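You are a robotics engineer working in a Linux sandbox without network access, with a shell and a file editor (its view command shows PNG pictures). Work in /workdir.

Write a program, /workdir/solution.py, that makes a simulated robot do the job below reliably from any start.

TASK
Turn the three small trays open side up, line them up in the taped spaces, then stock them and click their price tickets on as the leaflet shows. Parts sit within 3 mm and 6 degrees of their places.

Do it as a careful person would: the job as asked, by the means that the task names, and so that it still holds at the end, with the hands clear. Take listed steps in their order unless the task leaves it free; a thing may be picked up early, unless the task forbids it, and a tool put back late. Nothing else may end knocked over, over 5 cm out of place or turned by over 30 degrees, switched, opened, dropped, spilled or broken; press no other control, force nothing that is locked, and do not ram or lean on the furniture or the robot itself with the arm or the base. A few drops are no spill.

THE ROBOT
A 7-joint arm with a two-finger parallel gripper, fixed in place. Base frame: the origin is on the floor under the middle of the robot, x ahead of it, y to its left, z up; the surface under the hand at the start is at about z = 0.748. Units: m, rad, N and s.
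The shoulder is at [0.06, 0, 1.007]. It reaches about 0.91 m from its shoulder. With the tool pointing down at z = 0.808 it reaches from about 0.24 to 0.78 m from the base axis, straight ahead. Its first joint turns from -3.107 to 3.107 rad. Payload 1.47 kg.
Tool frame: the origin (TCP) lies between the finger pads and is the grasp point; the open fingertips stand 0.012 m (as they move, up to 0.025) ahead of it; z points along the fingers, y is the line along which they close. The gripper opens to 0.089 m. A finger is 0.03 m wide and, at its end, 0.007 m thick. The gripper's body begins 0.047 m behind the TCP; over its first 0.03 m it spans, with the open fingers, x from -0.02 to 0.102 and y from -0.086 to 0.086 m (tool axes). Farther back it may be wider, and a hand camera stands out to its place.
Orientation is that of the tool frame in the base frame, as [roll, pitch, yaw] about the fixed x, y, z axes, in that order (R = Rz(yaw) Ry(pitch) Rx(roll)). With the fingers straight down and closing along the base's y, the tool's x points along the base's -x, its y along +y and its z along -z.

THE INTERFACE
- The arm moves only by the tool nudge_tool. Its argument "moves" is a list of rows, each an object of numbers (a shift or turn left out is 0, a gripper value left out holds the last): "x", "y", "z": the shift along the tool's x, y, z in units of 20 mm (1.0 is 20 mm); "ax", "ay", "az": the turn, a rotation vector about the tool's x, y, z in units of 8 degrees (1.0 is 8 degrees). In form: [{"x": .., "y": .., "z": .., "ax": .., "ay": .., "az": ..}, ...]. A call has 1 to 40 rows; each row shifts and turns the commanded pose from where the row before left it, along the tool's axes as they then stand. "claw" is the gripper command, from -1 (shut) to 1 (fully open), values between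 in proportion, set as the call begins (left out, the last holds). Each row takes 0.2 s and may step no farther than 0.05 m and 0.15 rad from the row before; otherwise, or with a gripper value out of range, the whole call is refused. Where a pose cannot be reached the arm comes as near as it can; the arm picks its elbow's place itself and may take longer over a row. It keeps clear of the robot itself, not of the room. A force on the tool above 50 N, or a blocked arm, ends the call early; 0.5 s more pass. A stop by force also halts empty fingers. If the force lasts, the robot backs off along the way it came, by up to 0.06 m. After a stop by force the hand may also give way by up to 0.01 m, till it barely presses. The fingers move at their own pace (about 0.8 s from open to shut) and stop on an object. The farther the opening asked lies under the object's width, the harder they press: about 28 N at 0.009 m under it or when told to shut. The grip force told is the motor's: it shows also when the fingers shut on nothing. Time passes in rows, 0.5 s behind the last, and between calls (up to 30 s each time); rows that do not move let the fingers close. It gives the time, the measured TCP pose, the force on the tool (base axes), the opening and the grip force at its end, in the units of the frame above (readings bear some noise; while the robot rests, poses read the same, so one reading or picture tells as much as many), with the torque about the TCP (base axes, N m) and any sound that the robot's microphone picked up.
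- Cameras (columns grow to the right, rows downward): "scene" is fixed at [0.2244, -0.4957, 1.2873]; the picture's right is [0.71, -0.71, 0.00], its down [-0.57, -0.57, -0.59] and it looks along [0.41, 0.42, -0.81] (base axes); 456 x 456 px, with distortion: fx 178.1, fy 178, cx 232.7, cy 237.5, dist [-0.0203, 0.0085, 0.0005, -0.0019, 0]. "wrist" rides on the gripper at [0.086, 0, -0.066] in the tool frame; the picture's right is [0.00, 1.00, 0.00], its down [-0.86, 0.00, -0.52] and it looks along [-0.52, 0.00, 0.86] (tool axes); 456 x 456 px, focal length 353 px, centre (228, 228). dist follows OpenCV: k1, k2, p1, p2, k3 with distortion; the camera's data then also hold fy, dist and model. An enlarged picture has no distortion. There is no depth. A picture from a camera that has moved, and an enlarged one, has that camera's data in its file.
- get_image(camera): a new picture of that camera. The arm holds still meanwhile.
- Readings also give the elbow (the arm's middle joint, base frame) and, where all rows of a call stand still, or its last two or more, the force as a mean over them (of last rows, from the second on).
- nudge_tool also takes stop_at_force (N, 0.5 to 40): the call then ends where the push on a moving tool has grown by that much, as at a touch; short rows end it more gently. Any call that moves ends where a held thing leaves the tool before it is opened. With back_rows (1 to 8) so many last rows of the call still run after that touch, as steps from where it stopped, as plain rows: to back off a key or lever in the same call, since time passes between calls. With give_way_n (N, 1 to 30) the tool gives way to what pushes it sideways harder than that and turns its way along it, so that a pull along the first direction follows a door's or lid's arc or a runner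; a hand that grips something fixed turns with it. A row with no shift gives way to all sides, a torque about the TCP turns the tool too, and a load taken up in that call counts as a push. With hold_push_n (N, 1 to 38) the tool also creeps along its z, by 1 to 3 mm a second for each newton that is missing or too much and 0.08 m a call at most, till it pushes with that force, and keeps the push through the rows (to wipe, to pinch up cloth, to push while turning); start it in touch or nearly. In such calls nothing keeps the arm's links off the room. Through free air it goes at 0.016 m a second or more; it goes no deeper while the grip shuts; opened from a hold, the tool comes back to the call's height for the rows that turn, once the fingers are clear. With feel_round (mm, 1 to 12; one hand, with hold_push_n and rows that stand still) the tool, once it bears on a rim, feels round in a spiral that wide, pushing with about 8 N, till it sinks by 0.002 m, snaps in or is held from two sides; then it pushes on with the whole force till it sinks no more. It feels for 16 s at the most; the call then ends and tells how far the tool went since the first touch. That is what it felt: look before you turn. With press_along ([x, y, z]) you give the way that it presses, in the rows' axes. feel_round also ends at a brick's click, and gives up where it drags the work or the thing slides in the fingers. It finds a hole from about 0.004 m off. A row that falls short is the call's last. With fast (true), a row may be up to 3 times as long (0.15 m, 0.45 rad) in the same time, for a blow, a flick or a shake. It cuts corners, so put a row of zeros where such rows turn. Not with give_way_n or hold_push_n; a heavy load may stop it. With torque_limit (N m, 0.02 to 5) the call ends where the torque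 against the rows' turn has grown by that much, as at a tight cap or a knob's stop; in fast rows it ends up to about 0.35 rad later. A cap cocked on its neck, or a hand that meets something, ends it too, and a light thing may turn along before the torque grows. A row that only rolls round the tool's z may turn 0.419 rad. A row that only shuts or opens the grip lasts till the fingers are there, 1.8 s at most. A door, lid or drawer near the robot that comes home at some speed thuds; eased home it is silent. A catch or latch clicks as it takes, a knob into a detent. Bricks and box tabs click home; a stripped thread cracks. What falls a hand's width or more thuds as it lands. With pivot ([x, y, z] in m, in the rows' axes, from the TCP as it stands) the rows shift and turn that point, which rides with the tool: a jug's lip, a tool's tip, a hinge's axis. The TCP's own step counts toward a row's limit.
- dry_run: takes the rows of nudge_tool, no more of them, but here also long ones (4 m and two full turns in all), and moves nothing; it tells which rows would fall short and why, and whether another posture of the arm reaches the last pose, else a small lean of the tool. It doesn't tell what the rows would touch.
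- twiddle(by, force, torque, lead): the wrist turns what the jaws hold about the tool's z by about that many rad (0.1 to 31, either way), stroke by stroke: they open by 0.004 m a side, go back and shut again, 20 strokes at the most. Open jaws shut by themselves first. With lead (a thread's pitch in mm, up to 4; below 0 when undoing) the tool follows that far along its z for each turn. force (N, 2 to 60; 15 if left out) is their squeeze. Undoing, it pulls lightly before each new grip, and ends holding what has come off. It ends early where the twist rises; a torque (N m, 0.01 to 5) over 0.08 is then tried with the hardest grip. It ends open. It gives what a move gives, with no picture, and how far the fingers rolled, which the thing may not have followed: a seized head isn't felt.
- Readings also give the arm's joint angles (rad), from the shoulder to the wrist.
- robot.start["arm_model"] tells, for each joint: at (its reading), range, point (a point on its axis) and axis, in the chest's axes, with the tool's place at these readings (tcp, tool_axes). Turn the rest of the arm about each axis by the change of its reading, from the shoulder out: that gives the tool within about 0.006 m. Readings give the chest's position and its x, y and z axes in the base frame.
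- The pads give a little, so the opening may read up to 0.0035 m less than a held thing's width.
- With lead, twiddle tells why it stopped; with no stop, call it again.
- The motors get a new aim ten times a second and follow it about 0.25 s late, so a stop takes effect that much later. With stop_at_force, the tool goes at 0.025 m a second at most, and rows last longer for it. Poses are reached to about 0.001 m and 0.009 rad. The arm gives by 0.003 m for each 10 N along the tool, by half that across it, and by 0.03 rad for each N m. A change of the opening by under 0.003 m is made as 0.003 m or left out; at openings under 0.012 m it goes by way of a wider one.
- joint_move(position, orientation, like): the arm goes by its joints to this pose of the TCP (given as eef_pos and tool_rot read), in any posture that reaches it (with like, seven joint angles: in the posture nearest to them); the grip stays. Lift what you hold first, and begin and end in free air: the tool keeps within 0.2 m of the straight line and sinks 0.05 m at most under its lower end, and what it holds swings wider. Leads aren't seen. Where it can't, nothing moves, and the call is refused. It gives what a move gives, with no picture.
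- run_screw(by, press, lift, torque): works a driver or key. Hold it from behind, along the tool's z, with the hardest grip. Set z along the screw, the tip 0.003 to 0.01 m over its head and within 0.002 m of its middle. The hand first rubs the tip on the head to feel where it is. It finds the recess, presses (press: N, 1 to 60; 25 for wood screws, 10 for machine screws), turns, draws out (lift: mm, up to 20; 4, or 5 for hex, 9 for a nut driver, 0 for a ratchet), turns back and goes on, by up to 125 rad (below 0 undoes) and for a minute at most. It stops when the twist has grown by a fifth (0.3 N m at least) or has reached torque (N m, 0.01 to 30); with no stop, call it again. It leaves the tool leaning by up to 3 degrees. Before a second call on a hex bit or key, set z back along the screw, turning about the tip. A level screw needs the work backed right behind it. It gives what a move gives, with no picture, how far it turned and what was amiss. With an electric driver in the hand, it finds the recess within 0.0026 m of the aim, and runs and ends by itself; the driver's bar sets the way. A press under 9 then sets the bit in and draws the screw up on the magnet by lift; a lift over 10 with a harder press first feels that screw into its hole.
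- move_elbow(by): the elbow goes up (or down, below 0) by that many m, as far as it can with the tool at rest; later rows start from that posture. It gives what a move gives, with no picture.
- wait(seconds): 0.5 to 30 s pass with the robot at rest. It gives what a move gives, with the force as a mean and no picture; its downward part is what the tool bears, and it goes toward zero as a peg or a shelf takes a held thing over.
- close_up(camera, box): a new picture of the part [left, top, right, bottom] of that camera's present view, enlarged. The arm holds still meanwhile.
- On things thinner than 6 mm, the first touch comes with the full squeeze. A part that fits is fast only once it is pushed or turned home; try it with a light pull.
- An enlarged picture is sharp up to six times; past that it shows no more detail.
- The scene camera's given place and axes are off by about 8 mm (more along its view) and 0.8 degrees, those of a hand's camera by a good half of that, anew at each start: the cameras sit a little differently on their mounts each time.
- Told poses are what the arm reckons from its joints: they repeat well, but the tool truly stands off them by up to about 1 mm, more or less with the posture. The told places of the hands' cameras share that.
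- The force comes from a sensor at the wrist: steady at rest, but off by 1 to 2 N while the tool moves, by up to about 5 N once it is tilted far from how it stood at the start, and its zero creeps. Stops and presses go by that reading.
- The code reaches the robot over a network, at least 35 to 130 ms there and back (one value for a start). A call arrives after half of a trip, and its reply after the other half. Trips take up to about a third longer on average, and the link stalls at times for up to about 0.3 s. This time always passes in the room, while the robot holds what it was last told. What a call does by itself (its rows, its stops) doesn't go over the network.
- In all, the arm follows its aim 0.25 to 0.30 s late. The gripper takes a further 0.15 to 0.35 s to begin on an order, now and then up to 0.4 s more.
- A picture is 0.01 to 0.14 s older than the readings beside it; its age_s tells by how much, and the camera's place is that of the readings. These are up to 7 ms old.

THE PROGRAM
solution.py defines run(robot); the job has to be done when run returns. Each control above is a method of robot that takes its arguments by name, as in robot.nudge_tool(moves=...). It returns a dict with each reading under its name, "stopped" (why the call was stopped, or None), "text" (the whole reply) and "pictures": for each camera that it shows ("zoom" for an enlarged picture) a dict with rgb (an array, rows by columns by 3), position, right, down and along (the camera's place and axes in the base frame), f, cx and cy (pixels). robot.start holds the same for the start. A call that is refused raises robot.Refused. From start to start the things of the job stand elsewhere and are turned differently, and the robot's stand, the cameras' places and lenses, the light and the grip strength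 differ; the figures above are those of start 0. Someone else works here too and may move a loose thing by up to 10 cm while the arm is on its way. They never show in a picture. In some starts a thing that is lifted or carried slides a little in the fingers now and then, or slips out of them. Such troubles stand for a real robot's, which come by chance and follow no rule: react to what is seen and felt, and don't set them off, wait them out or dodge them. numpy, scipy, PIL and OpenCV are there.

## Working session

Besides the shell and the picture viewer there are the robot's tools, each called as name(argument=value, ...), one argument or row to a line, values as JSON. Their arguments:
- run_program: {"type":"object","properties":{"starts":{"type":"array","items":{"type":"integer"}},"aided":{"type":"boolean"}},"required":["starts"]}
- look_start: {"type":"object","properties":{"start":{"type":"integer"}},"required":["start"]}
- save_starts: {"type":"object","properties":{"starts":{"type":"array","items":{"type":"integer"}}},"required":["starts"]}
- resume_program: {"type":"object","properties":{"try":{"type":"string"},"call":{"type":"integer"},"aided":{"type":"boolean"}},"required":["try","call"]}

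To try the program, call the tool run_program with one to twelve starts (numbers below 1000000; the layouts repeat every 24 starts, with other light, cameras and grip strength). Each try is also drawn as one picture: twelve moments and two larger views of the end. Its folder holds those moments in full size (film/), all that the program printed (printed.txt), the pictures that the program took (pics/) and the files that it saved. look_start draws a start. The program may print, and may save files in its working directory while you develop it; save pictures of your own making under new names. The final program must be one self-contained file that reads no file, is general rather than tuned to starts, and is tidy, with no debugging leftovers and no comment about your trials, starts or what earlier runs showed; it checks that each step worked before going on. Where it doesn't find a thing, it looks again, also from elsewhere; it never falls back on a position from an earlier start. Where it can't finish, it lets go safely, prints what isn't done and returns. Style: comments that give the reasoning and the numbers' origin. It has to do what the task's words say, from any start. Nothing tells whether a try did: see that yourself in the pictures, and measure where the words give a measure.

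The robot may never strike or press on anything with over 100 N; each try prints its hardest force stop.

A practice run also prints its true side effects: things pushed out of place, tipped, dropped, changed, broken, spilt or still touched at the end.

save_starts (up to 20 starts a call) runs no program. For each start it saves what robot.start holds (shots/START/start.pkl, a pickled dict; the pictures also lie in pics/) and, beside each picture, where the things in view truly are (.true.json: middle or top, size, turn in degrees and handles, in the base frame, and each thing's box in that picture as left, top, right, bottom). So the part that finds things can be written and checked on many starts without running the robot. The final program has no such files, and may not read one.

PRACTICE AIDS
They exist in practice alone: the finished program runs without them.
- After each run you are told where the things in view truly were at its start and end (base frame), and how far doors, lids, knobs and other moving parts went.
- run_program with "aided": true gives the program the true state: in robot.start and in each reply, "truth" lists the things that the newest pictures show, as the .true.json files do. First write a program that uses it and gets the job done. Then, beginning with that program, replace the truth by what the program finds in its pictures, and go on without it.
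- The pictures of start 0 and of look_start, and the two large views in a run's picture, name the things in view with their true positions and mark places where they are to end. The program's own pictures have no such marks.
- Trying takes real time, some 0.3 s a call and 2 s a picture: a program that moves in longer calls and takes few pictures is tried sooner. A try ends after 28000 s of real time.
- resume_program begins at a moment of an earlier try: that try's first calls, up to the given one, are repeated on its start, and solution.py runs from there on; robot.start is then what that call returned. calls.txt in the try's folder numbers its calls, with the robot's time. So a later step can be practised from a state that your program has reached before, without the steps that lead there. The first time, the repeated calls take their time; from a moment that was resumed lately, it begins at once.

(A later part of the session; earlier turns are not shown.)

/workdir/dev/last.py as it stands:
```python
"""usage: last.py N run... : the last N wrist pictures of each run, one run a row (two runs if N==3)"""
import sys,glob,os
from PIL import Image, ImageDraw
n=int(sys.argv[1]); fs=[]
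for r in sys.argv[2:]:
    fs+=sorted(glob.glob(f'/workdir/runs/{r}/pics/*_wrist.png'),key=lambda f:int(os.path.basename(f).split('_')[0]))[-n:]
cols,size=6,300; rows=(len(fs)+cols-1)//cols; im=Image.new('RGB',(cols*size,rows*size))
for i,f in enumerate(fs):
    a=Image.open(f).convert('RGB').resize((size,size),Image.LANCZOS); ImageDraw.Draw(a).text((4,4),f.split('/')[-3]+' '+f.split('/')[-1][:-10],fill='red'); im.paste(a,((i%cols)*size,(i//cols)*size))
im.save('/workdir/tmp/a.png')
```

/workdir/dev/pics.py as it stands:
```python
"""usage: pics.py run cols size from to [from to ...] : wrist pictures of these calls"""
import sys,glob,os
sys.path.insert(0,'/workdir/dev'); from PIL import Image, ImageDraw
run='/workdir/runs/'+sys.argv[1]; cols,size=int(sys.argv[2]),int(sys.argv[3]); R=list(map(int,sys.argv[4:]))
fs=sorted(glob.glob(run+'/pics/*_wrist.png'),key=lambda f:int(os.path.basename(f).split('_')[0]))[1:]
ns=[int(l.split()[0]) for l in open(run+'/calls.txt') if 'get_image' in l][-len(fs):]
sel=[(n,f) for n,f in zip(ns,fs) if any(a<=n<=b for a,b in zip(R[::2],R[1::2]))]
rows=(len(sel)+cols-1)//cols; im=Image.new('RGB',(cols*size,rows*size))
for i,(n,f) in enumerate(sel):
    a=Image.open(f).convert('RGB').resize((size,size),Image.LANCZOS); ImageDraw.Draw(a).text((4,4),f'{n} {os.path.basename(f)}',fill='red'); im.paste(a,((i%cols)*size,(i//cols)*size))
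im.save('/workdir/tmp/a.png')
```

run_program(
  starts=[178,179,180,181,182,183,184,185,186,187,188,198],
)

```text
start 178: the program ran to its end; ended at 1672 s after 1210 calls; force stops 0; side effects: none; picture: runs/077_start178/film.png
truly, at the start (base frame, m): 
truly, at the end (base frame, m): small basket tray middle [0.401, 0.183, 0.786], turned -90.0 degrees; small basket tray middle [0.4, -0.055, 0.786], turned -90.0 degrees; small basket tray middle [0.401, -0.293, 0.786], turned -90.0 degrees; dish bar pack middle [0.401, 0.183, 0.779], turned 0.0 degrees; dish bar pack middle [0.4, 0.24, 0.779], turned 0.0 degrees; dish bar pack middle [0.4, 0.124, 0.779], turned 0.0 degrees; scrub pad pack middle [0.4, 0.002, 0.786], turned 1.0 degrees; scrub pad pack middle [0.4, -0.114, 0.786], turned 0.0 degrees; scrub pad pack middle [0.401, -0.056, 0.786], turned 0.0 degrees; laundry bar pack middle [0.401, -0.352, 0.782], turned 0.0 degrees; laundry bar pack middle [0.401, -0.235, 0.782], turned 0.0 degrees; laundry bar pack middle [0.401, -0.293, 0.782], turned 0.0 degrees; price ticket middle [0.275, 0.183, 0.781], turned -90.0 degrees; price ticket middle [0.275, -0.055, 0.781], turned -90.0 degrees; price ticket middle [0.275, -0.293, 0.781], turned -90.0 degrees
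Trying to slide the tray for the green cartons up to the studs: the fingers found nothing to press on.
Trying to stock the green cartons: stopped in row 5: the held thing left the tool; the commanded pose is now the measured one.
Trying to stock the blue cartons: stopped in row 5: the held thing left the tool; the commanded pose is now the measured one.
All done.

start 179: the program ran to its end; ended at 1711 s after 1298 calls; force stops 1, the hardest at 50 N; side effects: none; picture: runs/077_start179/film.png
truly, at the start (base frame, m): 
truly, at the end (base frame, m): small basket tray middle [0.451, -0.005, 0.786], turned -90.0 degrees; small basket tray middle [0.451, -0.243, 0.786], turned -90.0 degrees; scrub pad pack middle [0.451, -0.005, 0.786], turned 0.0 degrees; scrub pad pack middle [0.451, 0.054, 0.786], turned 0.0 degrees; scrub pad pack middle [0.451, -0.063, 0.786], turned 0.0 degrees; laundry bar pack middle [0.45, -0.301, 0.782], turned 0.0 degrees; laundry bar pack middle [0.45, -0.185, 0.782], turned 0.0 degrees; laundry bar pack middle [0.45, -0.244, 0.782], turned 0.0 degrees; price ticket middle [0.325, 0.233, 0.781], turned -90.0 degrees; price ticket middle [0.325, -0.005, 0.781], turned -90.0 degrees; price ticket middle [0.325, -0.243, 0.781], turned -90.0 degrees; leaflet middle [0.823, -0.009, 0.873], turned -88.0 degrees
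Trying to stock the blue cartons: the fingers missed the blue carton.
Trying to stock the blue cartons: the held thing left the tool; the commanded pose is now the measured one.
Trying to stock the blue cartons: the fingers met something at the blue carton.
Trying to click the green ticket on: the held thing left the tool; the commanded pose is now the measured one.
Trying to click the green ticket on: stopped in row 5: the held thing left the tool; the commanded pose is now the measured one.
All done.

start 180: the program ran to its end; ended at 1353 s after 954 calls; force stops 0; side effects: none; picture: runs/077_start180/film.png
truly, at the start (base frame, m): 
truly, at the end (base frame, m): small basket tray middle [0.449, -0.004, 0.786], turned -90.0 degrees; small basket tray middle [0.451, -0.242, 0.786], turned -90.0 degrees; scrub pad pack middle [0.45, -0.004, 0.786], turned 0.0 degrees; scrub pad pack middle [0.45, -0.062, 0.786], turned 0.0 degrees; laundry bar pack middle [0.45, -0.301, 0.782], turned 0.0 degrees; laundry bar pack middle [0.45, -0.185, 0.782], turned 0.0 degrees; laundry bar pack middle [0.451, -0.242, 0.782], turned 0.0 degrees; price ticket middle [0.325, 0.233, 0.781], turned -90.0 degrees; price ticket middle [0.325, -0.005, 0.781], turned -90.0 degrees; price ticket middle [0.325, -0.243, 0.781], turned -90.0 degrees
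All done.

start 181: the program ran to its end; ended at 1384 s after 1005 calls; force stops 0; side effects: none; picture: runs/077_start181/film.png
truly, at the start (base frame, m): 
truly, at the end (base frame, m): small basket tray middle [0.4, 0.233, 0.786], turned -90.0 degrees; small basket tray middle [0.4, -0.005, 0.786], turned -90.0 degrees; small basket tray middle [0.401, -0.243, 0.786], turned -90.0 degrees; dish bar pack middle [0.399, 0.234, 0.779], turned 0.0 degrees; dish bar pack middle [0.4, 0.292, 0.779], turned 0.0 degrees; dish bar pack middle [0.4, 0.175, 0.779], turned 0.0 degrees; scrub pad pack middle [0.399, -0.005, 0.786], turned 1.0 degrees; scrub pad pack middle [0.399, 0.054, 0.786], turned 0.0 degrees; scrub pad pack middle [0.401, -0.063, 0.786], turned 0.0 degrees; laundry bar pack middle [0.4, -0.184, 0.782], turned 0.0 degrees; laundry bar pack middle [0.4, -0.242, 0.782], turned -1.0 degrees; laundry bar pack middle [0.401, -0.301, 0.782], turned 0.0 degrees; price ticket middle [0.275, -0.005, 0.781], turned -90.0 degrees; price ticket middle [0.275, -0.243, 0.781], turned -90.0 degrees
Trying to stock the green cartons: the fingers met something at the green carton.
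All done.

start 182: the program ran to its end; ended at 1333 s after 995 calls; force stops 0; side effects: none; picture: runs/077_start182/film.png
truly, at the start (base frame, m): 
truly, at the end (base frame, m): small basket tray middle [0.399, 0.133, 0.786], turned -90.0 degrees; small basket tray middle [0.4, -0.105, 0.786], turned -90.0 degrees; small basket tray middle [0.4, -0.344, 0.786], turned -90.0 degrees; dish bar pack middle [0.4, 0.191, 0.779], turned 0.0 degrees; scrub pad pack middle [0.4, -0.104, 0.786], turned 0.0 degrees; scrub pad pack middle [0.401, -0.163, 0.786], turned 0.0 degrees; laundry bar pack middle [0.4, -0.402, 0.782], turned 0.0 degrees; laundry bar pack middle [0.4, -0.285, 0.782], turned 0.0 degrees; laundry bar pack middle [0.399, -0.343, 0.782], turned 0.0 degrees; price ticket middle [0.275, -0.105, 0.781], turned -90.0 degrees; price ticket middle [0.275, -0.343, 0.781], turned -90.0 degrees
All done.

start 183: the program ran to its end; ended at 1405 s after 960 calls; force stops 0; side effects: none; picture: runs/077_start183/film.png
truly, at the start (base frame, m): 
truly, at the end (base frame, m): small basket tray middle [0.4, 0.183, 0.786], turned -90.0 degrees; small basket tray middle [0.399, -0.056, 0.786], turned -90.0 degrees; small basket tray middle [0.4, -0.293, 0.786], turned -90.0 degrees; dish bar pack middle [0.4, 0.183, 0.779], turned 0.0 degrees; dish bar pack middle [0.4, 0.125, 0.779], turned 0.0 degrees; dish bar pack middle [0.4, 0.241, 0.779], turned 0.0 degrees; scrub pad pack middle [0.4, -0.056, 0.786], turned 0.0 degrees; scrub pad pack middle [0.399, 0.002, 0.786], turned 0.0 degrees; scrub pad pack middle [0.401, -0.113, 0.786], turned 0.0 degrees; laundry bar pack middle [0.399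, -0.235, 0.782], turned 0.0 degrees; laundry bar pack middle [0.399, -0.293, 0.782], turned 0.0 degrees; laundry bar pack middle [0.399, -0.351, 0.782], turned 0.0 degrees; price ticket middle [0.275, 0.183, 0.781], turned -90.0 degrees; price ticket middle [0.275, -0.055, 0.781], turned -90.0 degrees; price ticket middle [0.275, -0.293, 0.781], turned -90.0 degrees; leaflet middle [0.79, -0.099, 0.873], turned -88.0 degrees
All done.

start 184: the program ran to its end; ended at 1531 s after 1090 calls; force stops 0; side effects: none; picture: runs/077_start184/film.png
truly, at the start (base frame, m): 
truly, at the end (base frame, m): small basket tray middle [0.399, 0.433, 0.786], turned -90.0 degrees; small basket tray middle [0.4, 0.196, 0.786], turned -90.0 degrees; small basket tray middle [0.4, -0.043, 0.786], turned -90.0 degrees; dish bar pack middle [0.4, 0.375, 0.779], turned 0.0 degrees; dish bar pack middle [0.399, 0.491, 0.779], turned 0.0 degrees; dish bar pack middle [0.4, 0.433, 0.779], turned 0.0 degrees; scrub pad pack middle [0.399, 0.254, 0.786], turned 0.0 degrees; scrub pad pack middle [0.399, 0.137, 0.786], turned 0.0 degrees; scrub pad pack middle [0.4, 0.195, 0.786], turned 0.0 degrees; laundry bar pack middle [0.401, 0.015, 0.782], turned 0.0 degrees; laundry bar pack middle [0.4, -0.101, 0.782], turned 0.0 degrees; laundry bar pack middle [0.401, -0.043, 0.782], turned 0.0 degrees; price ticket middle [0.275, 0.433, 0.781], turned -90.0 degrees; price ticket middle [0.275, 0.195, 0.781], turned -90.0 degrees; price ticket middle [0.275, -0.043, 0.781], turned -90.0 degrees; leaflet middle [0.793, 0.176, 0.873], turned -90.0 degrees
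All done.

start 185: the program ran to its end; ended at 1370 s after 955 calls; force stops 0; side effects: none; picture: runs/077_start185/film.png
truly, at the start (base frame, m): 
truly, at the end (base frame, m): small basket tray middle [0.449, 0.183, 0.786], turned -90.0 degrees; small basket tray middle [0.451, -0.055, 0.786], turned -90.0 degrees; small basket tray middle [0.45, -0.293, 0.786], turned -90.0 degrees; scrub pad pack middle [0.449, -0.113, 0.786], turned 0.0 degrees; laundry bar pack middle [0.45, -0.352, 0.782], turned 0.0 degrees; laundry bar pack middle [0.45, -0.293, 0.782], turned 0.0 degrees; laundry bar pack middle [0.45, -0.235, 0.782], turned 0.0 degrees; price ticket middle [0.325, 0.183, 0.781], turned -90.0 degrees; price ticket middle [0.325, -0.055, 0.781], turned -90.0 degrees; price ticket middle [0.325, -0.293, 0.781], turned -90.0 degrees
All done.

start 186: the program ran to its end; ended at 1440 s after 1048 calls; force stops 0; side effects: none; picture: runs/077_start186/film.png
truly, at the start (base frame, m): 
truly, at the end (base frame, m): small basket tray middle [0.5, 0.184, 0.786], turned -90.0 degrees; small basket tray middle [0.499, -0.054, 0.786], turned -90.0 degrees; small basket tray middle [0.499, -0.293, 0.786], turned -90.0 degrees; dish bar pack middle [0.499, 0.183, 0.779], turned 0.0 degrees; dish bar pack middle [0.499, 0.241, 0.779], turned 0.0 degrees; dish bar pack middle [0.499, 0.125, 0.779], turned 0.0 degrees; scrub pad pack middle [0.499, -0.055, 0.786], turned 0.0 degrees; scrub pad pack middle [0.499, 0.003, 0.786], turned 0.0 degrees; scrub pad pack middle [0.499, -0.113, 0.786], turned 0.0 degrees; laundry bar pack middle [0.499, -0.351, 0.782], turned 0.0 degrees; laundry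 bar pack middle [0.499, -0.236, 0.782], turned 0.0 degrees; laundry bar pack middle [0.5, -0.293, 0.782], turned 0.0 degrees; price ticket middle [0.375, -0.055, 0.781], turned -90.0 degrees; price ticket middle [0.375, -0.293, 0.781], turned -90.0 degrees
All done.

start 187: the program ran to its end; ended at 3724 s after 2804 calls; force stops 0; side effects: none; picture: runs/077_start187/film.png
truly, at the start (base frame, m): 
truly, at the end (base frame, m): small basket tray middle [0.451, 0.133, 0.786], turned -90.0 degrees; small basket tray middle [0.451, -0.105, 0.786], turned -90.0 degrees; small basket tray middle [0.451, -0.344, 0.786], turned -90.0 degrees; dish bar pack middle [0.451, 0.075, 0.779], turned 0.0 degrees; dish bar pack middle [0.45, 0.191, 0.779], turned 0.0 degrees; dish bar pack middle [0.45, 0.133, 0.779], turned 0.0 degrees; scrub pad pack middle [0.45, -0.105, 0.786], turned 1.0 degrees; scrub pad pack middle [0.451, -0.047, 0.786], turned 0.0 degrees; scrub pad pack middle [0.452, -0.163, 0.786], turned 0.0 degrees; laundry bar pack middle [0.451, -0.286, 0.782], turned 0.0 degrees; laundry bar pack middle [0.451, -0.343, 0.782], turned 0.0 degrees; laundry bar pack middle [0.451, -0.401, 0.782], turned 0.0 degrees; price ticket middle [0.325, 0.133, 0.781], turned -90.0 degrees; price ticket middle [0.694, -0.521, 0.747], turned 104.0 degrees
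Trying to stock the green cartons: stopped in row 5: the held thing left the tool; the commanded pose is now the measured one.
Trying to stock the green cartons: the fingers missed the green carton.
Trying to stock the yellow cartons: the held thing left the tool; the commanded pose is now the measured one.
Trying to stock the yellow cartons: the held thing left the tool; the commanded pose is now the measured one.
Trying to stock the yellow cartons: stopped in row 5: the held thing left the tool; the commanded pose is now the measured one.
Trying to click the yellow ticket on: stopped in row 2: the held thing left the tool; the commanded pose is now the measured one.
Trying to click the yellow ticket on: the yellow ticket isn't to be found.
Trying to click the yellow ticket on: the yellow ticket isn't to be found.
Trying to click the yellow ticket on: the yellow ticket isn't to be found.
Trying to click the yellow ticket on: the yellow ticket isn't to be found.
Trying to click the yellow ticket on: the yellow ticket isn't to be found.
Trying to click the yellow ticket on: the yellow ticket isn't to be found.
Trying to click the yellow ticket on: the yellow ticket isn't to be found.
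Trying to click the yellow ticket on: the yellow ticket isn't to be found.
Trying to click the yellow ticket on: the yellow ticket isn't to be found.
Not done: click the yellow ticket on; click the blue ticket on; check the green cartons and their tray; check the yellow cartons and their tray; check the blue cartons and their tray.

start 188: the program ran to its end; ended at 1477 s after 1070 calls; force stops 0; side effects: none; picture: runs/077_start188/film.png
truly, at the start (base frame, m): 
truly, at the end (base frame, m): small basket tray middle [0.4, 0.234, 0.786], turned -90.0 degrees; small basket tray middle [0.4, -0.005, 0.786], turned -90.0 degrees; small basket tray middle [0.4, -0.243, 0.786], turned -90.0 degrees; dish bar pack middle [0.4, 0.291, 0.779], turned 1.0 degrees; dish bar pack middle [0.4, 0.234, 0.779], turned 0.0 degrees; dish bar pack middle [0.4, 0.176, 0.779], turned 0.0 degrees; scrub pad pack middle [0.4, -0.005, 0.786], turned 0.0 degrees; scrub pad pack middle [0.4, 0.054, 0.786], turned 0.0 degrees; scrub pad pack middle [0.401, -0.063, 0.786], turned 0.0 degrees; laundry bar pack middle [0.4, -0.185, 0.782], turned 0.0 degrees; laundry bar pack middle [0.4, -0.301, 0.782], turned 0.0 degrees; laundry bar pack middle [0.4, -0.243, 0.782], turned 0.0 degrees; price ticket middle [0.275, 0.233, 0.781], turned -90.0 degrees; price ticket middle [0.275, -0.243, 0.781], turned -90.0 degrees
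All done.

start 198: the program ran to its end; ended at 1512 s after 1069 calls; force stops 0; side effects: none; picture: runs/077_start198/film.png
truly, at the start (base frame, m): 
truly, at the end (base frame, m): small basket tray middle [0.401, 0.233, 0.786], turned -90.0 degrees; small basket tray middle [0.4, -0.005, 0.786], turned -90.0 degrees; small basket tray middle [0.4, -0.244, 0.786], turned -90.0 degrees; dish bar pack middle [0.401, 0.233, 0.779], turned 0.0 degrees; dish bar pack middle [0.4, 0.291, 0.779], turned 0.0 degrees; scrub pad pack middle [0.4, -0.005, 0.786], turned 0.0 degrees; scrub pad pack middle [0.4, 0.053, 0.786], turned 0.0 degrees; scrub pad pack middle [0.4, -0.063, 0.786], turned 0.0 degrees; laundry bar pack middle [0.4, -0.185, 0.782], turned 0.0 degrees; laundry bar pack middle [0.4, -0.243, 0.782], turned 0.0 degrees; laundry bar pack middle [0.4, -0.301, 0.782], turned 0.0 degrees; price ticket middle [0.275, 0.233, 0.781], turned -90.0 degrees; price ticket middle [0.275, -0.243, 0.781], turned -90.0 degrees
Trying to line up the tray for the green cartons: the fingers missed the tray's wall.
All done.
```

```bash
cd /workdir && cmp solution.py tmp/final_077.py && echo same; python dev/last.py 3 $(ls runs | grep ^077_); ls runs/077_start187; cat runs/077_start187/printed.txt | tail -60
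```

```text
same
calls.txt
film
film.png
pics
printed.txt
solution.py
Trying to stock the green cartons: stopped in row 5: the held thing left the tool; the commanded pose is now the measured one.
Trying to stock the green cartons: the fingers missed the green carton.
Trying to stock the yellow cartons: the held thing left the tool; the commanded pose is now the measured one.
Trying to stock the yellow cartons: the held thing left the tool; the commanded pose is now the measured one.
Trying to stock the yellow cartons: stopped in row 5: the held thing left the tool; the commanded pose is now the measured one.
Trying to click the yellow ticket on: stopped in row 2: the held thing left the tool; the commanded pose is now the measured one.
Trying to click the yellow ticket on: the yellow ticket isn't to be found.
Trying to click the yellow ticket on: the yellow ticket isn't to be found.
Trying to click the yellow ticket on: the yellow ticket isn't to be found.
Trying to click the yellow ticket on: the yellow ticket isn't to be found.
Trying to click the yellow ticket on: the yellow ticket isn't to be found.
Trying to click the yellow ticket on: the yellow ticket isn't to be found.
Trying to click the yellow ticket on: the yellow ticket isn't to be found.
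Trying to click the yellow ticket on: the yellow ticket isn't to be found.
Trying to click the yellow ticket on: the yellow ticket isn't to be found.
Not done: click the yellow ticket on; click the blue ticket on; check the green cartons and their tray; check the yellow cartons and their tray; check the blue cartons and their tray.
```

View /workdir/tmp/a.png

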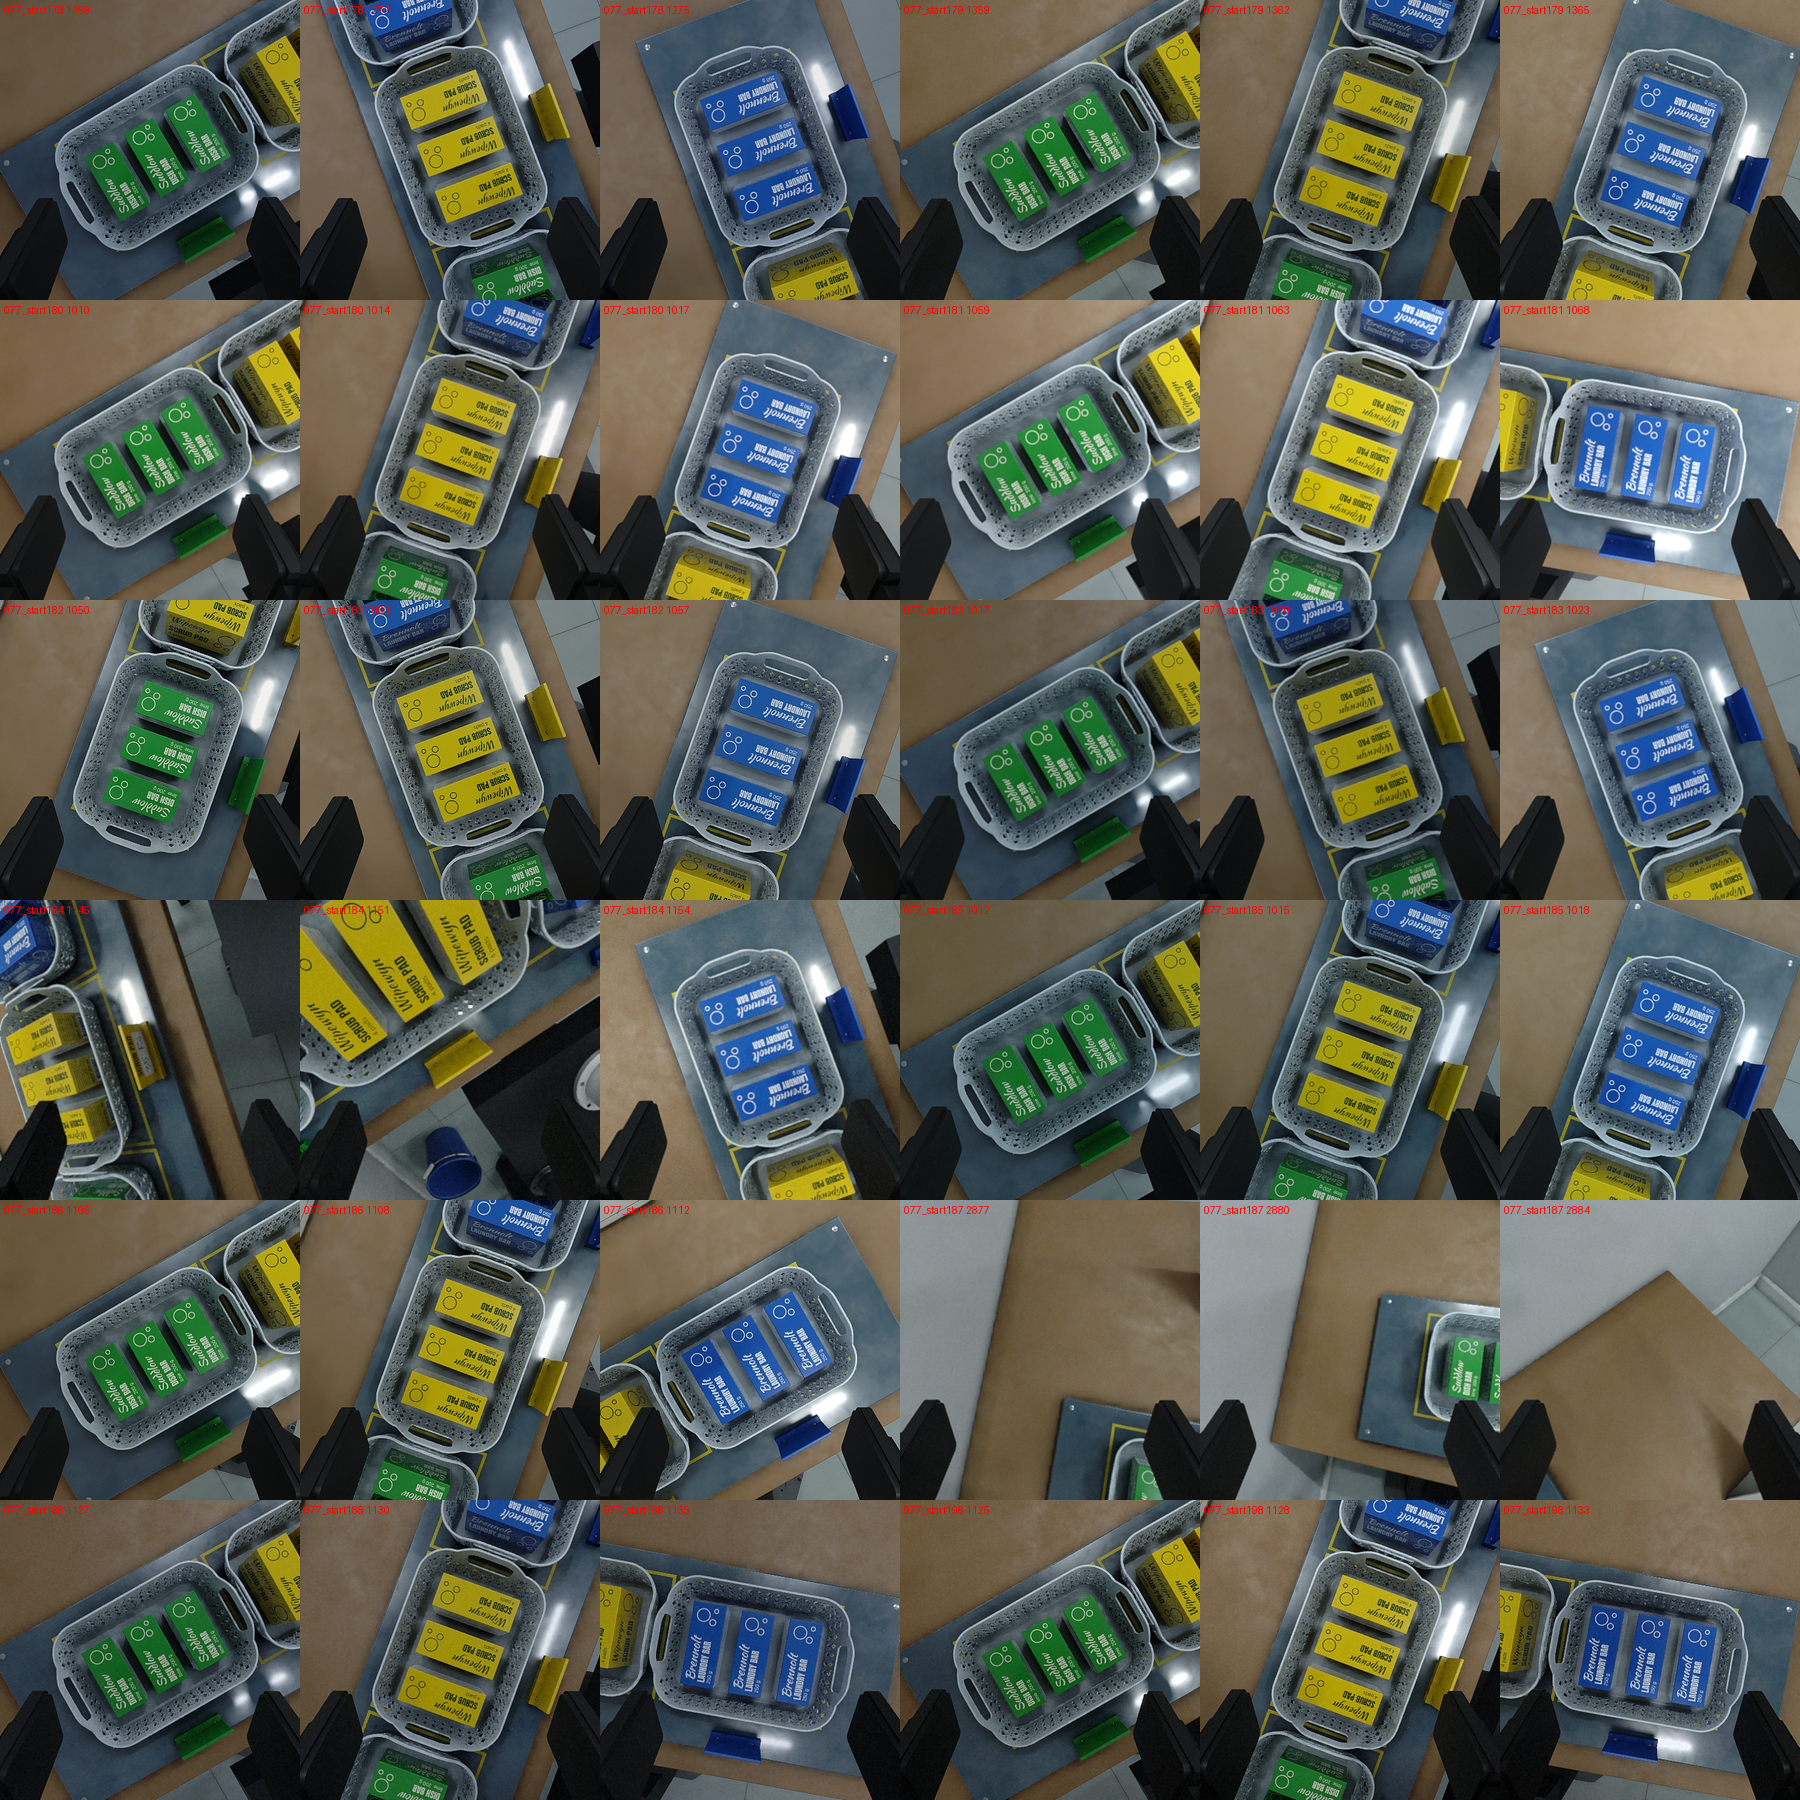

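View /workdir/runs/077_start187/film.png

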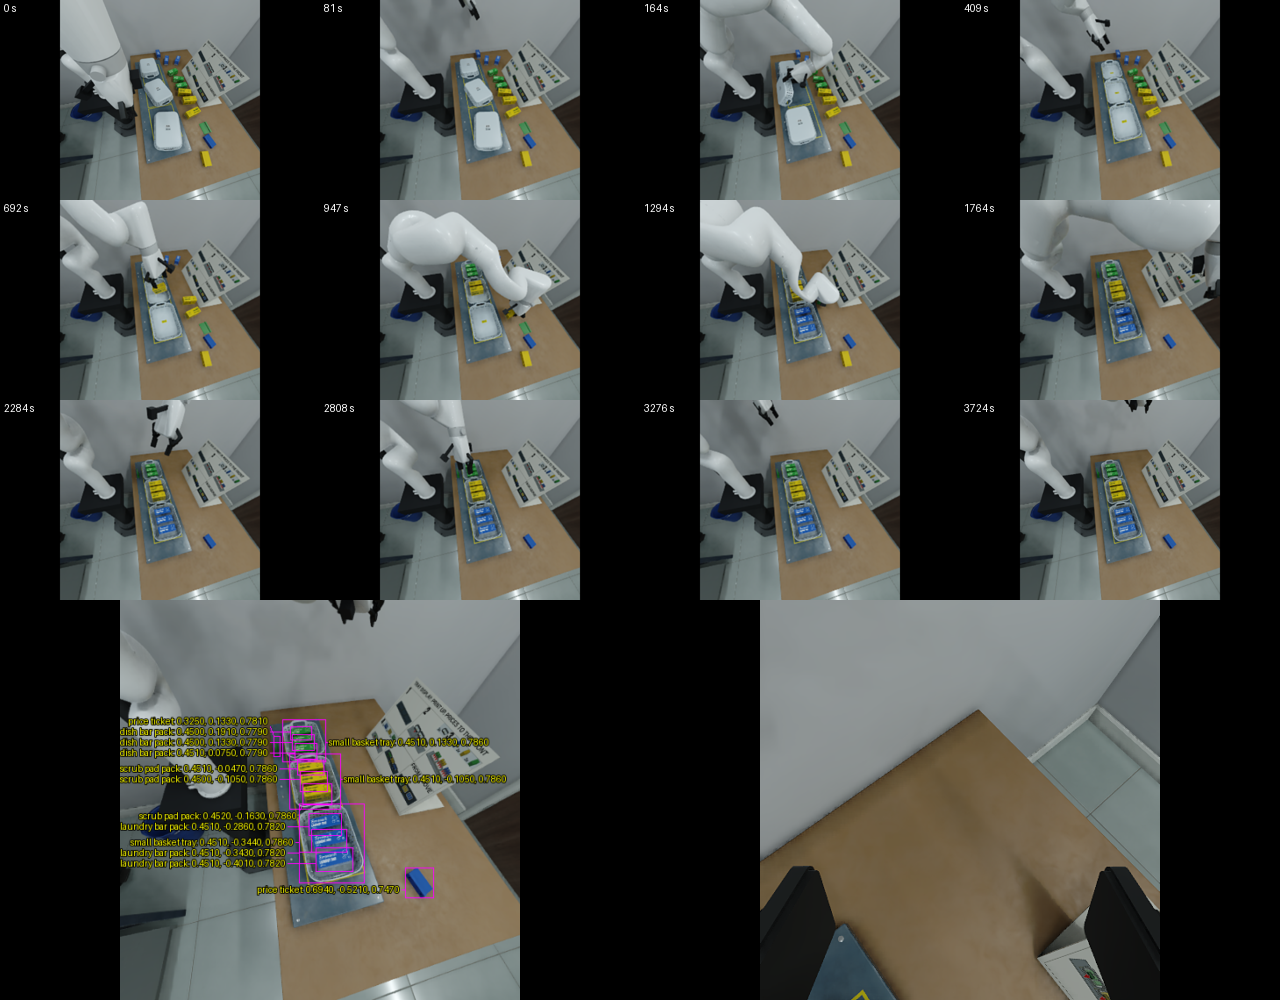

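```bash
cd /workdir && grep -n "left the tool" runs/077_start187/calls.txt | cut -c1-250; wc -l runs/077_start187/calls.txt; ls runs/077_start187/film; cat runs/077_start179/printed.txt; grep -n -i "force" runs/077_start179/calls.txt | grep -v stop_at | cut -c1-200 | head
```

```text
2802 runs/077_start187/calls.txt
00_0s.png
01_81s.png
02_164s.png
03_409s.png
04_692s.png
05_947s.png
06_1294s.png
07_1764s.png
08_2284s.png
09_2808s.png
10_3276s.png
11_3724s.png
Trying to stock the blue cartons: the fingers missed the blue carton.
Trying to stock the blue cartons: the held thing left the tool; the commanded pose is now the measured one.
Trying to stock the blue cartons: the fingers met something at the blue carton.
Trying to click the green ticket on: the held thing left the tool; the commanded pose is now the measured one.
Trying to click the green ticket on: stopped in row 5: the held thing left the tool; the commanded pose is now the measured one.
All done.
```

```bash
cd /workdir && ls runs/077_start187/pics | grep png | awk -F_ '{print $1}' | tr '\n' ' ' | cut -c1-3000; echo; awk 'NR>=1000 && NR<=1200' runs/077_start187/calls.txt | cut -c1-150 | head -5; grep -n " 1[23][0-9][0-9]\.[0-9]* s\| 14[0-9][0-9]\." runs/077_start187/calls.txt | cut -c1-120 | head -5; head -3 runs/077_start187/calls.txt
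```

```text
000 000 005 008 012 018 023 027 030 035 041 045 049 053 056 060 063 067 071 086 090 1021 1024 1027 1031 1036 103 1086 1089 108 1097 1101 1105 1108 1111 1114 1117 1144 1147 1151 1155 1160 1187 1190 1193 1197 1203 1233 1236 1239 123 1242 1245 1248 1251 1254 1258 1261 1265 1268 126 1272 1276 1279 1282 1286 1290 1293 1296 1299 1302 1305 1309 1312 1316 1319 1322 1326 1329 1333 1336 1339 1342 1345 1349 1353 1357 1361 1364 1367 1370 1374 1377 1381 1386 1391 1394 1398 1402 1406 1410 1414 1417 1421 1424 1427 1430 1434 1439 1442 1447 1450 1453 1456 1459 1462 1465 1469 1473 1476 1479 1482 1485 1488 1492 1496 1500 1504 1509 1512 1517 1520 1523 1527 152 1531 1534 1538 1542 1548 1551 1555 155 1561 1565 1570 1578 1581 1586 1590 1594 1599 1602 1605 1608 1611 1614 1617 1621 1624 1627 1631 1634 1637 1641 1644 1648 1651 1654 1659 1662 1666 1671 1674 1679 1684 1688 1691 1694 1698 1701 1704 1707 1710 1714 1717 1722 1725 1730 1733 1736 1741 1744 1747 1750 1753 1758 1761 1764 1768 176 1771 1775 1778 1781 1784 1787 1790 1793 1796 1800 1803 1806 1809 1812 1815 1819 181 1822 1825 1830 1835 1842 1847 1851 1855 1859 1863 1867 1870 1873 1879 1883 1886 1891 1895 1900 1906 1910 1913 1917 1920 1926 1929 1933 1938 1943 1947 1952 1957 1961 1964 1968 1972 1975 1978 1981 1985 1988 1991 1995 2001 2004 2009 2012 2015 2018 2021 2024 2027 2031 2034 2037 2040 2043 2047 204 2050 2056 2059 2063 2066 2069 2073 2076 207 2080 2083 2086 2089 2092 2096 2101 2104 2107 2112 2116 2119 2122 2126 2129 2133 2137 2140 2143 2146 2149 2152 2156 2160 2166 2169 2174 2177 2181 2185 2188 2191 2194 2197 2200 2203 2208 2211 2214 2218 2222 2226 222 2231 2236 2241 2247 2254 2258 2261 2264 2267 226 2271 2274 2277 2281 2284 2287 2292 2295 2298 2302 2306 2311 2318 2323 2327 2330 2335 2339 2343 2346 2349 2352 2355 2361 2365 2368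 2371 2374 2377 2381 2385 2391 2394 2398 239 2401 2404 2407 2412 2415 2418 2422 2425 2428 2432 2437 243 2444 2447 2452 2455 2458 2461 2464 2468 2471 2475 2478 2481 2484 2488 2491 2495 2500 2503 2507 2512 2515 2518 2522 2526 2530 2536 2539 2543 2547 2552 2555 2558 2561 2564 2568 2572 2576 2581 2585 2588 258 2594 2598 2602 2608 2611 2615 2618 2622 2626 2629 262 2632 2636 2640 2643 2646 2650 2653 2657 2660 2665 2668 266 2673 2678 2681 2685 2689 2693 2698 2703 2706 270 2711 2715 2720 2724 2727 2731 2734 2739 2743 2746 2749 2753 2756 2759 2762 2766 2774 2778 2781 2785 2788 2792 2796 2800 2803 2807 2810 2813 2816 2820 2824 2827 282 2833 2836 2839 2843 2850 2853 2856 285 2862 2869 2874 2877 2880 2884 289 292 295 299 302 306 310 315 318 322 346 350 354 363 368 372 376 381 384 389 393 396 400 424 429 440 444 449 469 475 487 490 493 498 514 517 521 526 532 537 541 548 553 557 563 583 586 591 594 597 601 619 622 626 630 633 637 641 647 665 669 673 695 699 705 717 720 723 727 730 733 737 740 744 750 754 759 784 789 793 798 829 833 840 872 875 879 917 923 935 938 941 944 947 952 977 980 984 988 993 

1000 1415.7 s nudge_tool
1001 1416.9 s nudge_tool
1002 1417.8 s nudge_tool
1003 1418.6 s nudge_tool
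1004 1419.4 s nudge_tool
837:837 1200.5 s joint_move
838:838 1201.4 s joint_move
839:839 1202.4 s joint_move
840:840 1203.4 s joint_move
841:841 1204.4 s joint_move
1 2.7 s joint_move
2 4.7 s joint_move
3 5.7 s wait
```

```bash
cd /workdir && python dev/pics.py 077_start187 6 300 1080 1262; sed -n 1115,1200p runs/077_start187/calls.txt | tr '\n' ';' | cut -c1-2500
```

```text
1115 1567.3 s nudge_tool;1116 1568.5 s nudge_tool;1117 1570.0 s nudge_tool;1118 1571.5 s joint_move;1119 1573.2 s joint_move;1120 1574.2 s wait;1121 1574.3 s get_image;1122 1575.2 s joint_move;1123 1576.3 s wait;1124 1576.4 s get_image;1125 1578.1 s joint_move;1126 1579.2 s wait;1127 1579.2 s get_image;1128 1581.3 s joint_move;1129 1583.3 s joint_move;1130 1584.3 s wait;1131 1584.4 s get_image;1132 1586.5 s joint_move;1133 1588.3 s joint_move;1134 1590.1 s nudge_tool;1135 1591.2 s wait;1136 1591.2 s get_image;1137 1592.1 s nudge_tool;1138 1596.3 s nudge_tool;1139 1597.8 s nudge_tool;1140 1599.2 s nudge_tool;1141 1600.8 s nudge_tool;1142 1601.9 s joint_move;1143 1603.0 s joint_move;1144 1604.0 s joint_move;1145 1605.1 s joint_move;1146 1606.1 s joint_move;1147 1607.1 s joint_move;1148 1608.1 s joint_move;1149 1609.1 s joint_move;1150 1610.1 s joint_move;1151 1611.2 s joint_move;1152 1612.2 s joint_move;1153 1613.2 s joint_move;1154 1614.3 s joint_move;1155 1615.3 s joint_move;1156 1616.2 s joint_move;1157 1617.2 s joint_move;1158 1618.2 s nudge_tool;1159 1619.3 s wait;1160 1621.9 s nudge_tool;1161 1623.8 s nudge_tool;1162 1625.9 s joint_move;1163 1628.0 s joint_move;1164 1630.1 s joint_move;1165 1631.2 s wait;1166 1631.3 s get_image;1167 1633.2 s joint_move;1168 1634.2 s wait;1169 1634.3 s get_image;1170 1636.8 s joint_move;1171 1637.8 s wait;1172 1637.9 s get_image;1173 1640.0 s joint_move;1174 1641.1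 s wait;1175 1641.2 s get_image;1176 1643.8 s joint_move;1177 1644.8 s wait;1178 1644.9 s get_image;1179 1646.8 s joint_move;1180 1647.8 s wait;1181 1647.9 s get_image;1182 1649.1 s joint_move;1183 1650.2 s wait;1184 1650.2 s get_image;1185 1652.2 s joint_move;1186 1653.3 s wait;1187 1653.4 s get_image;1188 1656.2 s joint_move;1189 1658.2 s joint_move;1190 1659.3 s wait;1191 1659.3 s get_image;1192 1661.0 s joint_move;1193 1662.1 s wait;1194 1662.2 s get_image;1195 1663.8 s joint_move;1196 1665.5 s joint_move;1197 1666.5 s wait;1198 1666.6 s get_image;1199 1670.8 s joint_move;1200 1671.8 s wait;
```

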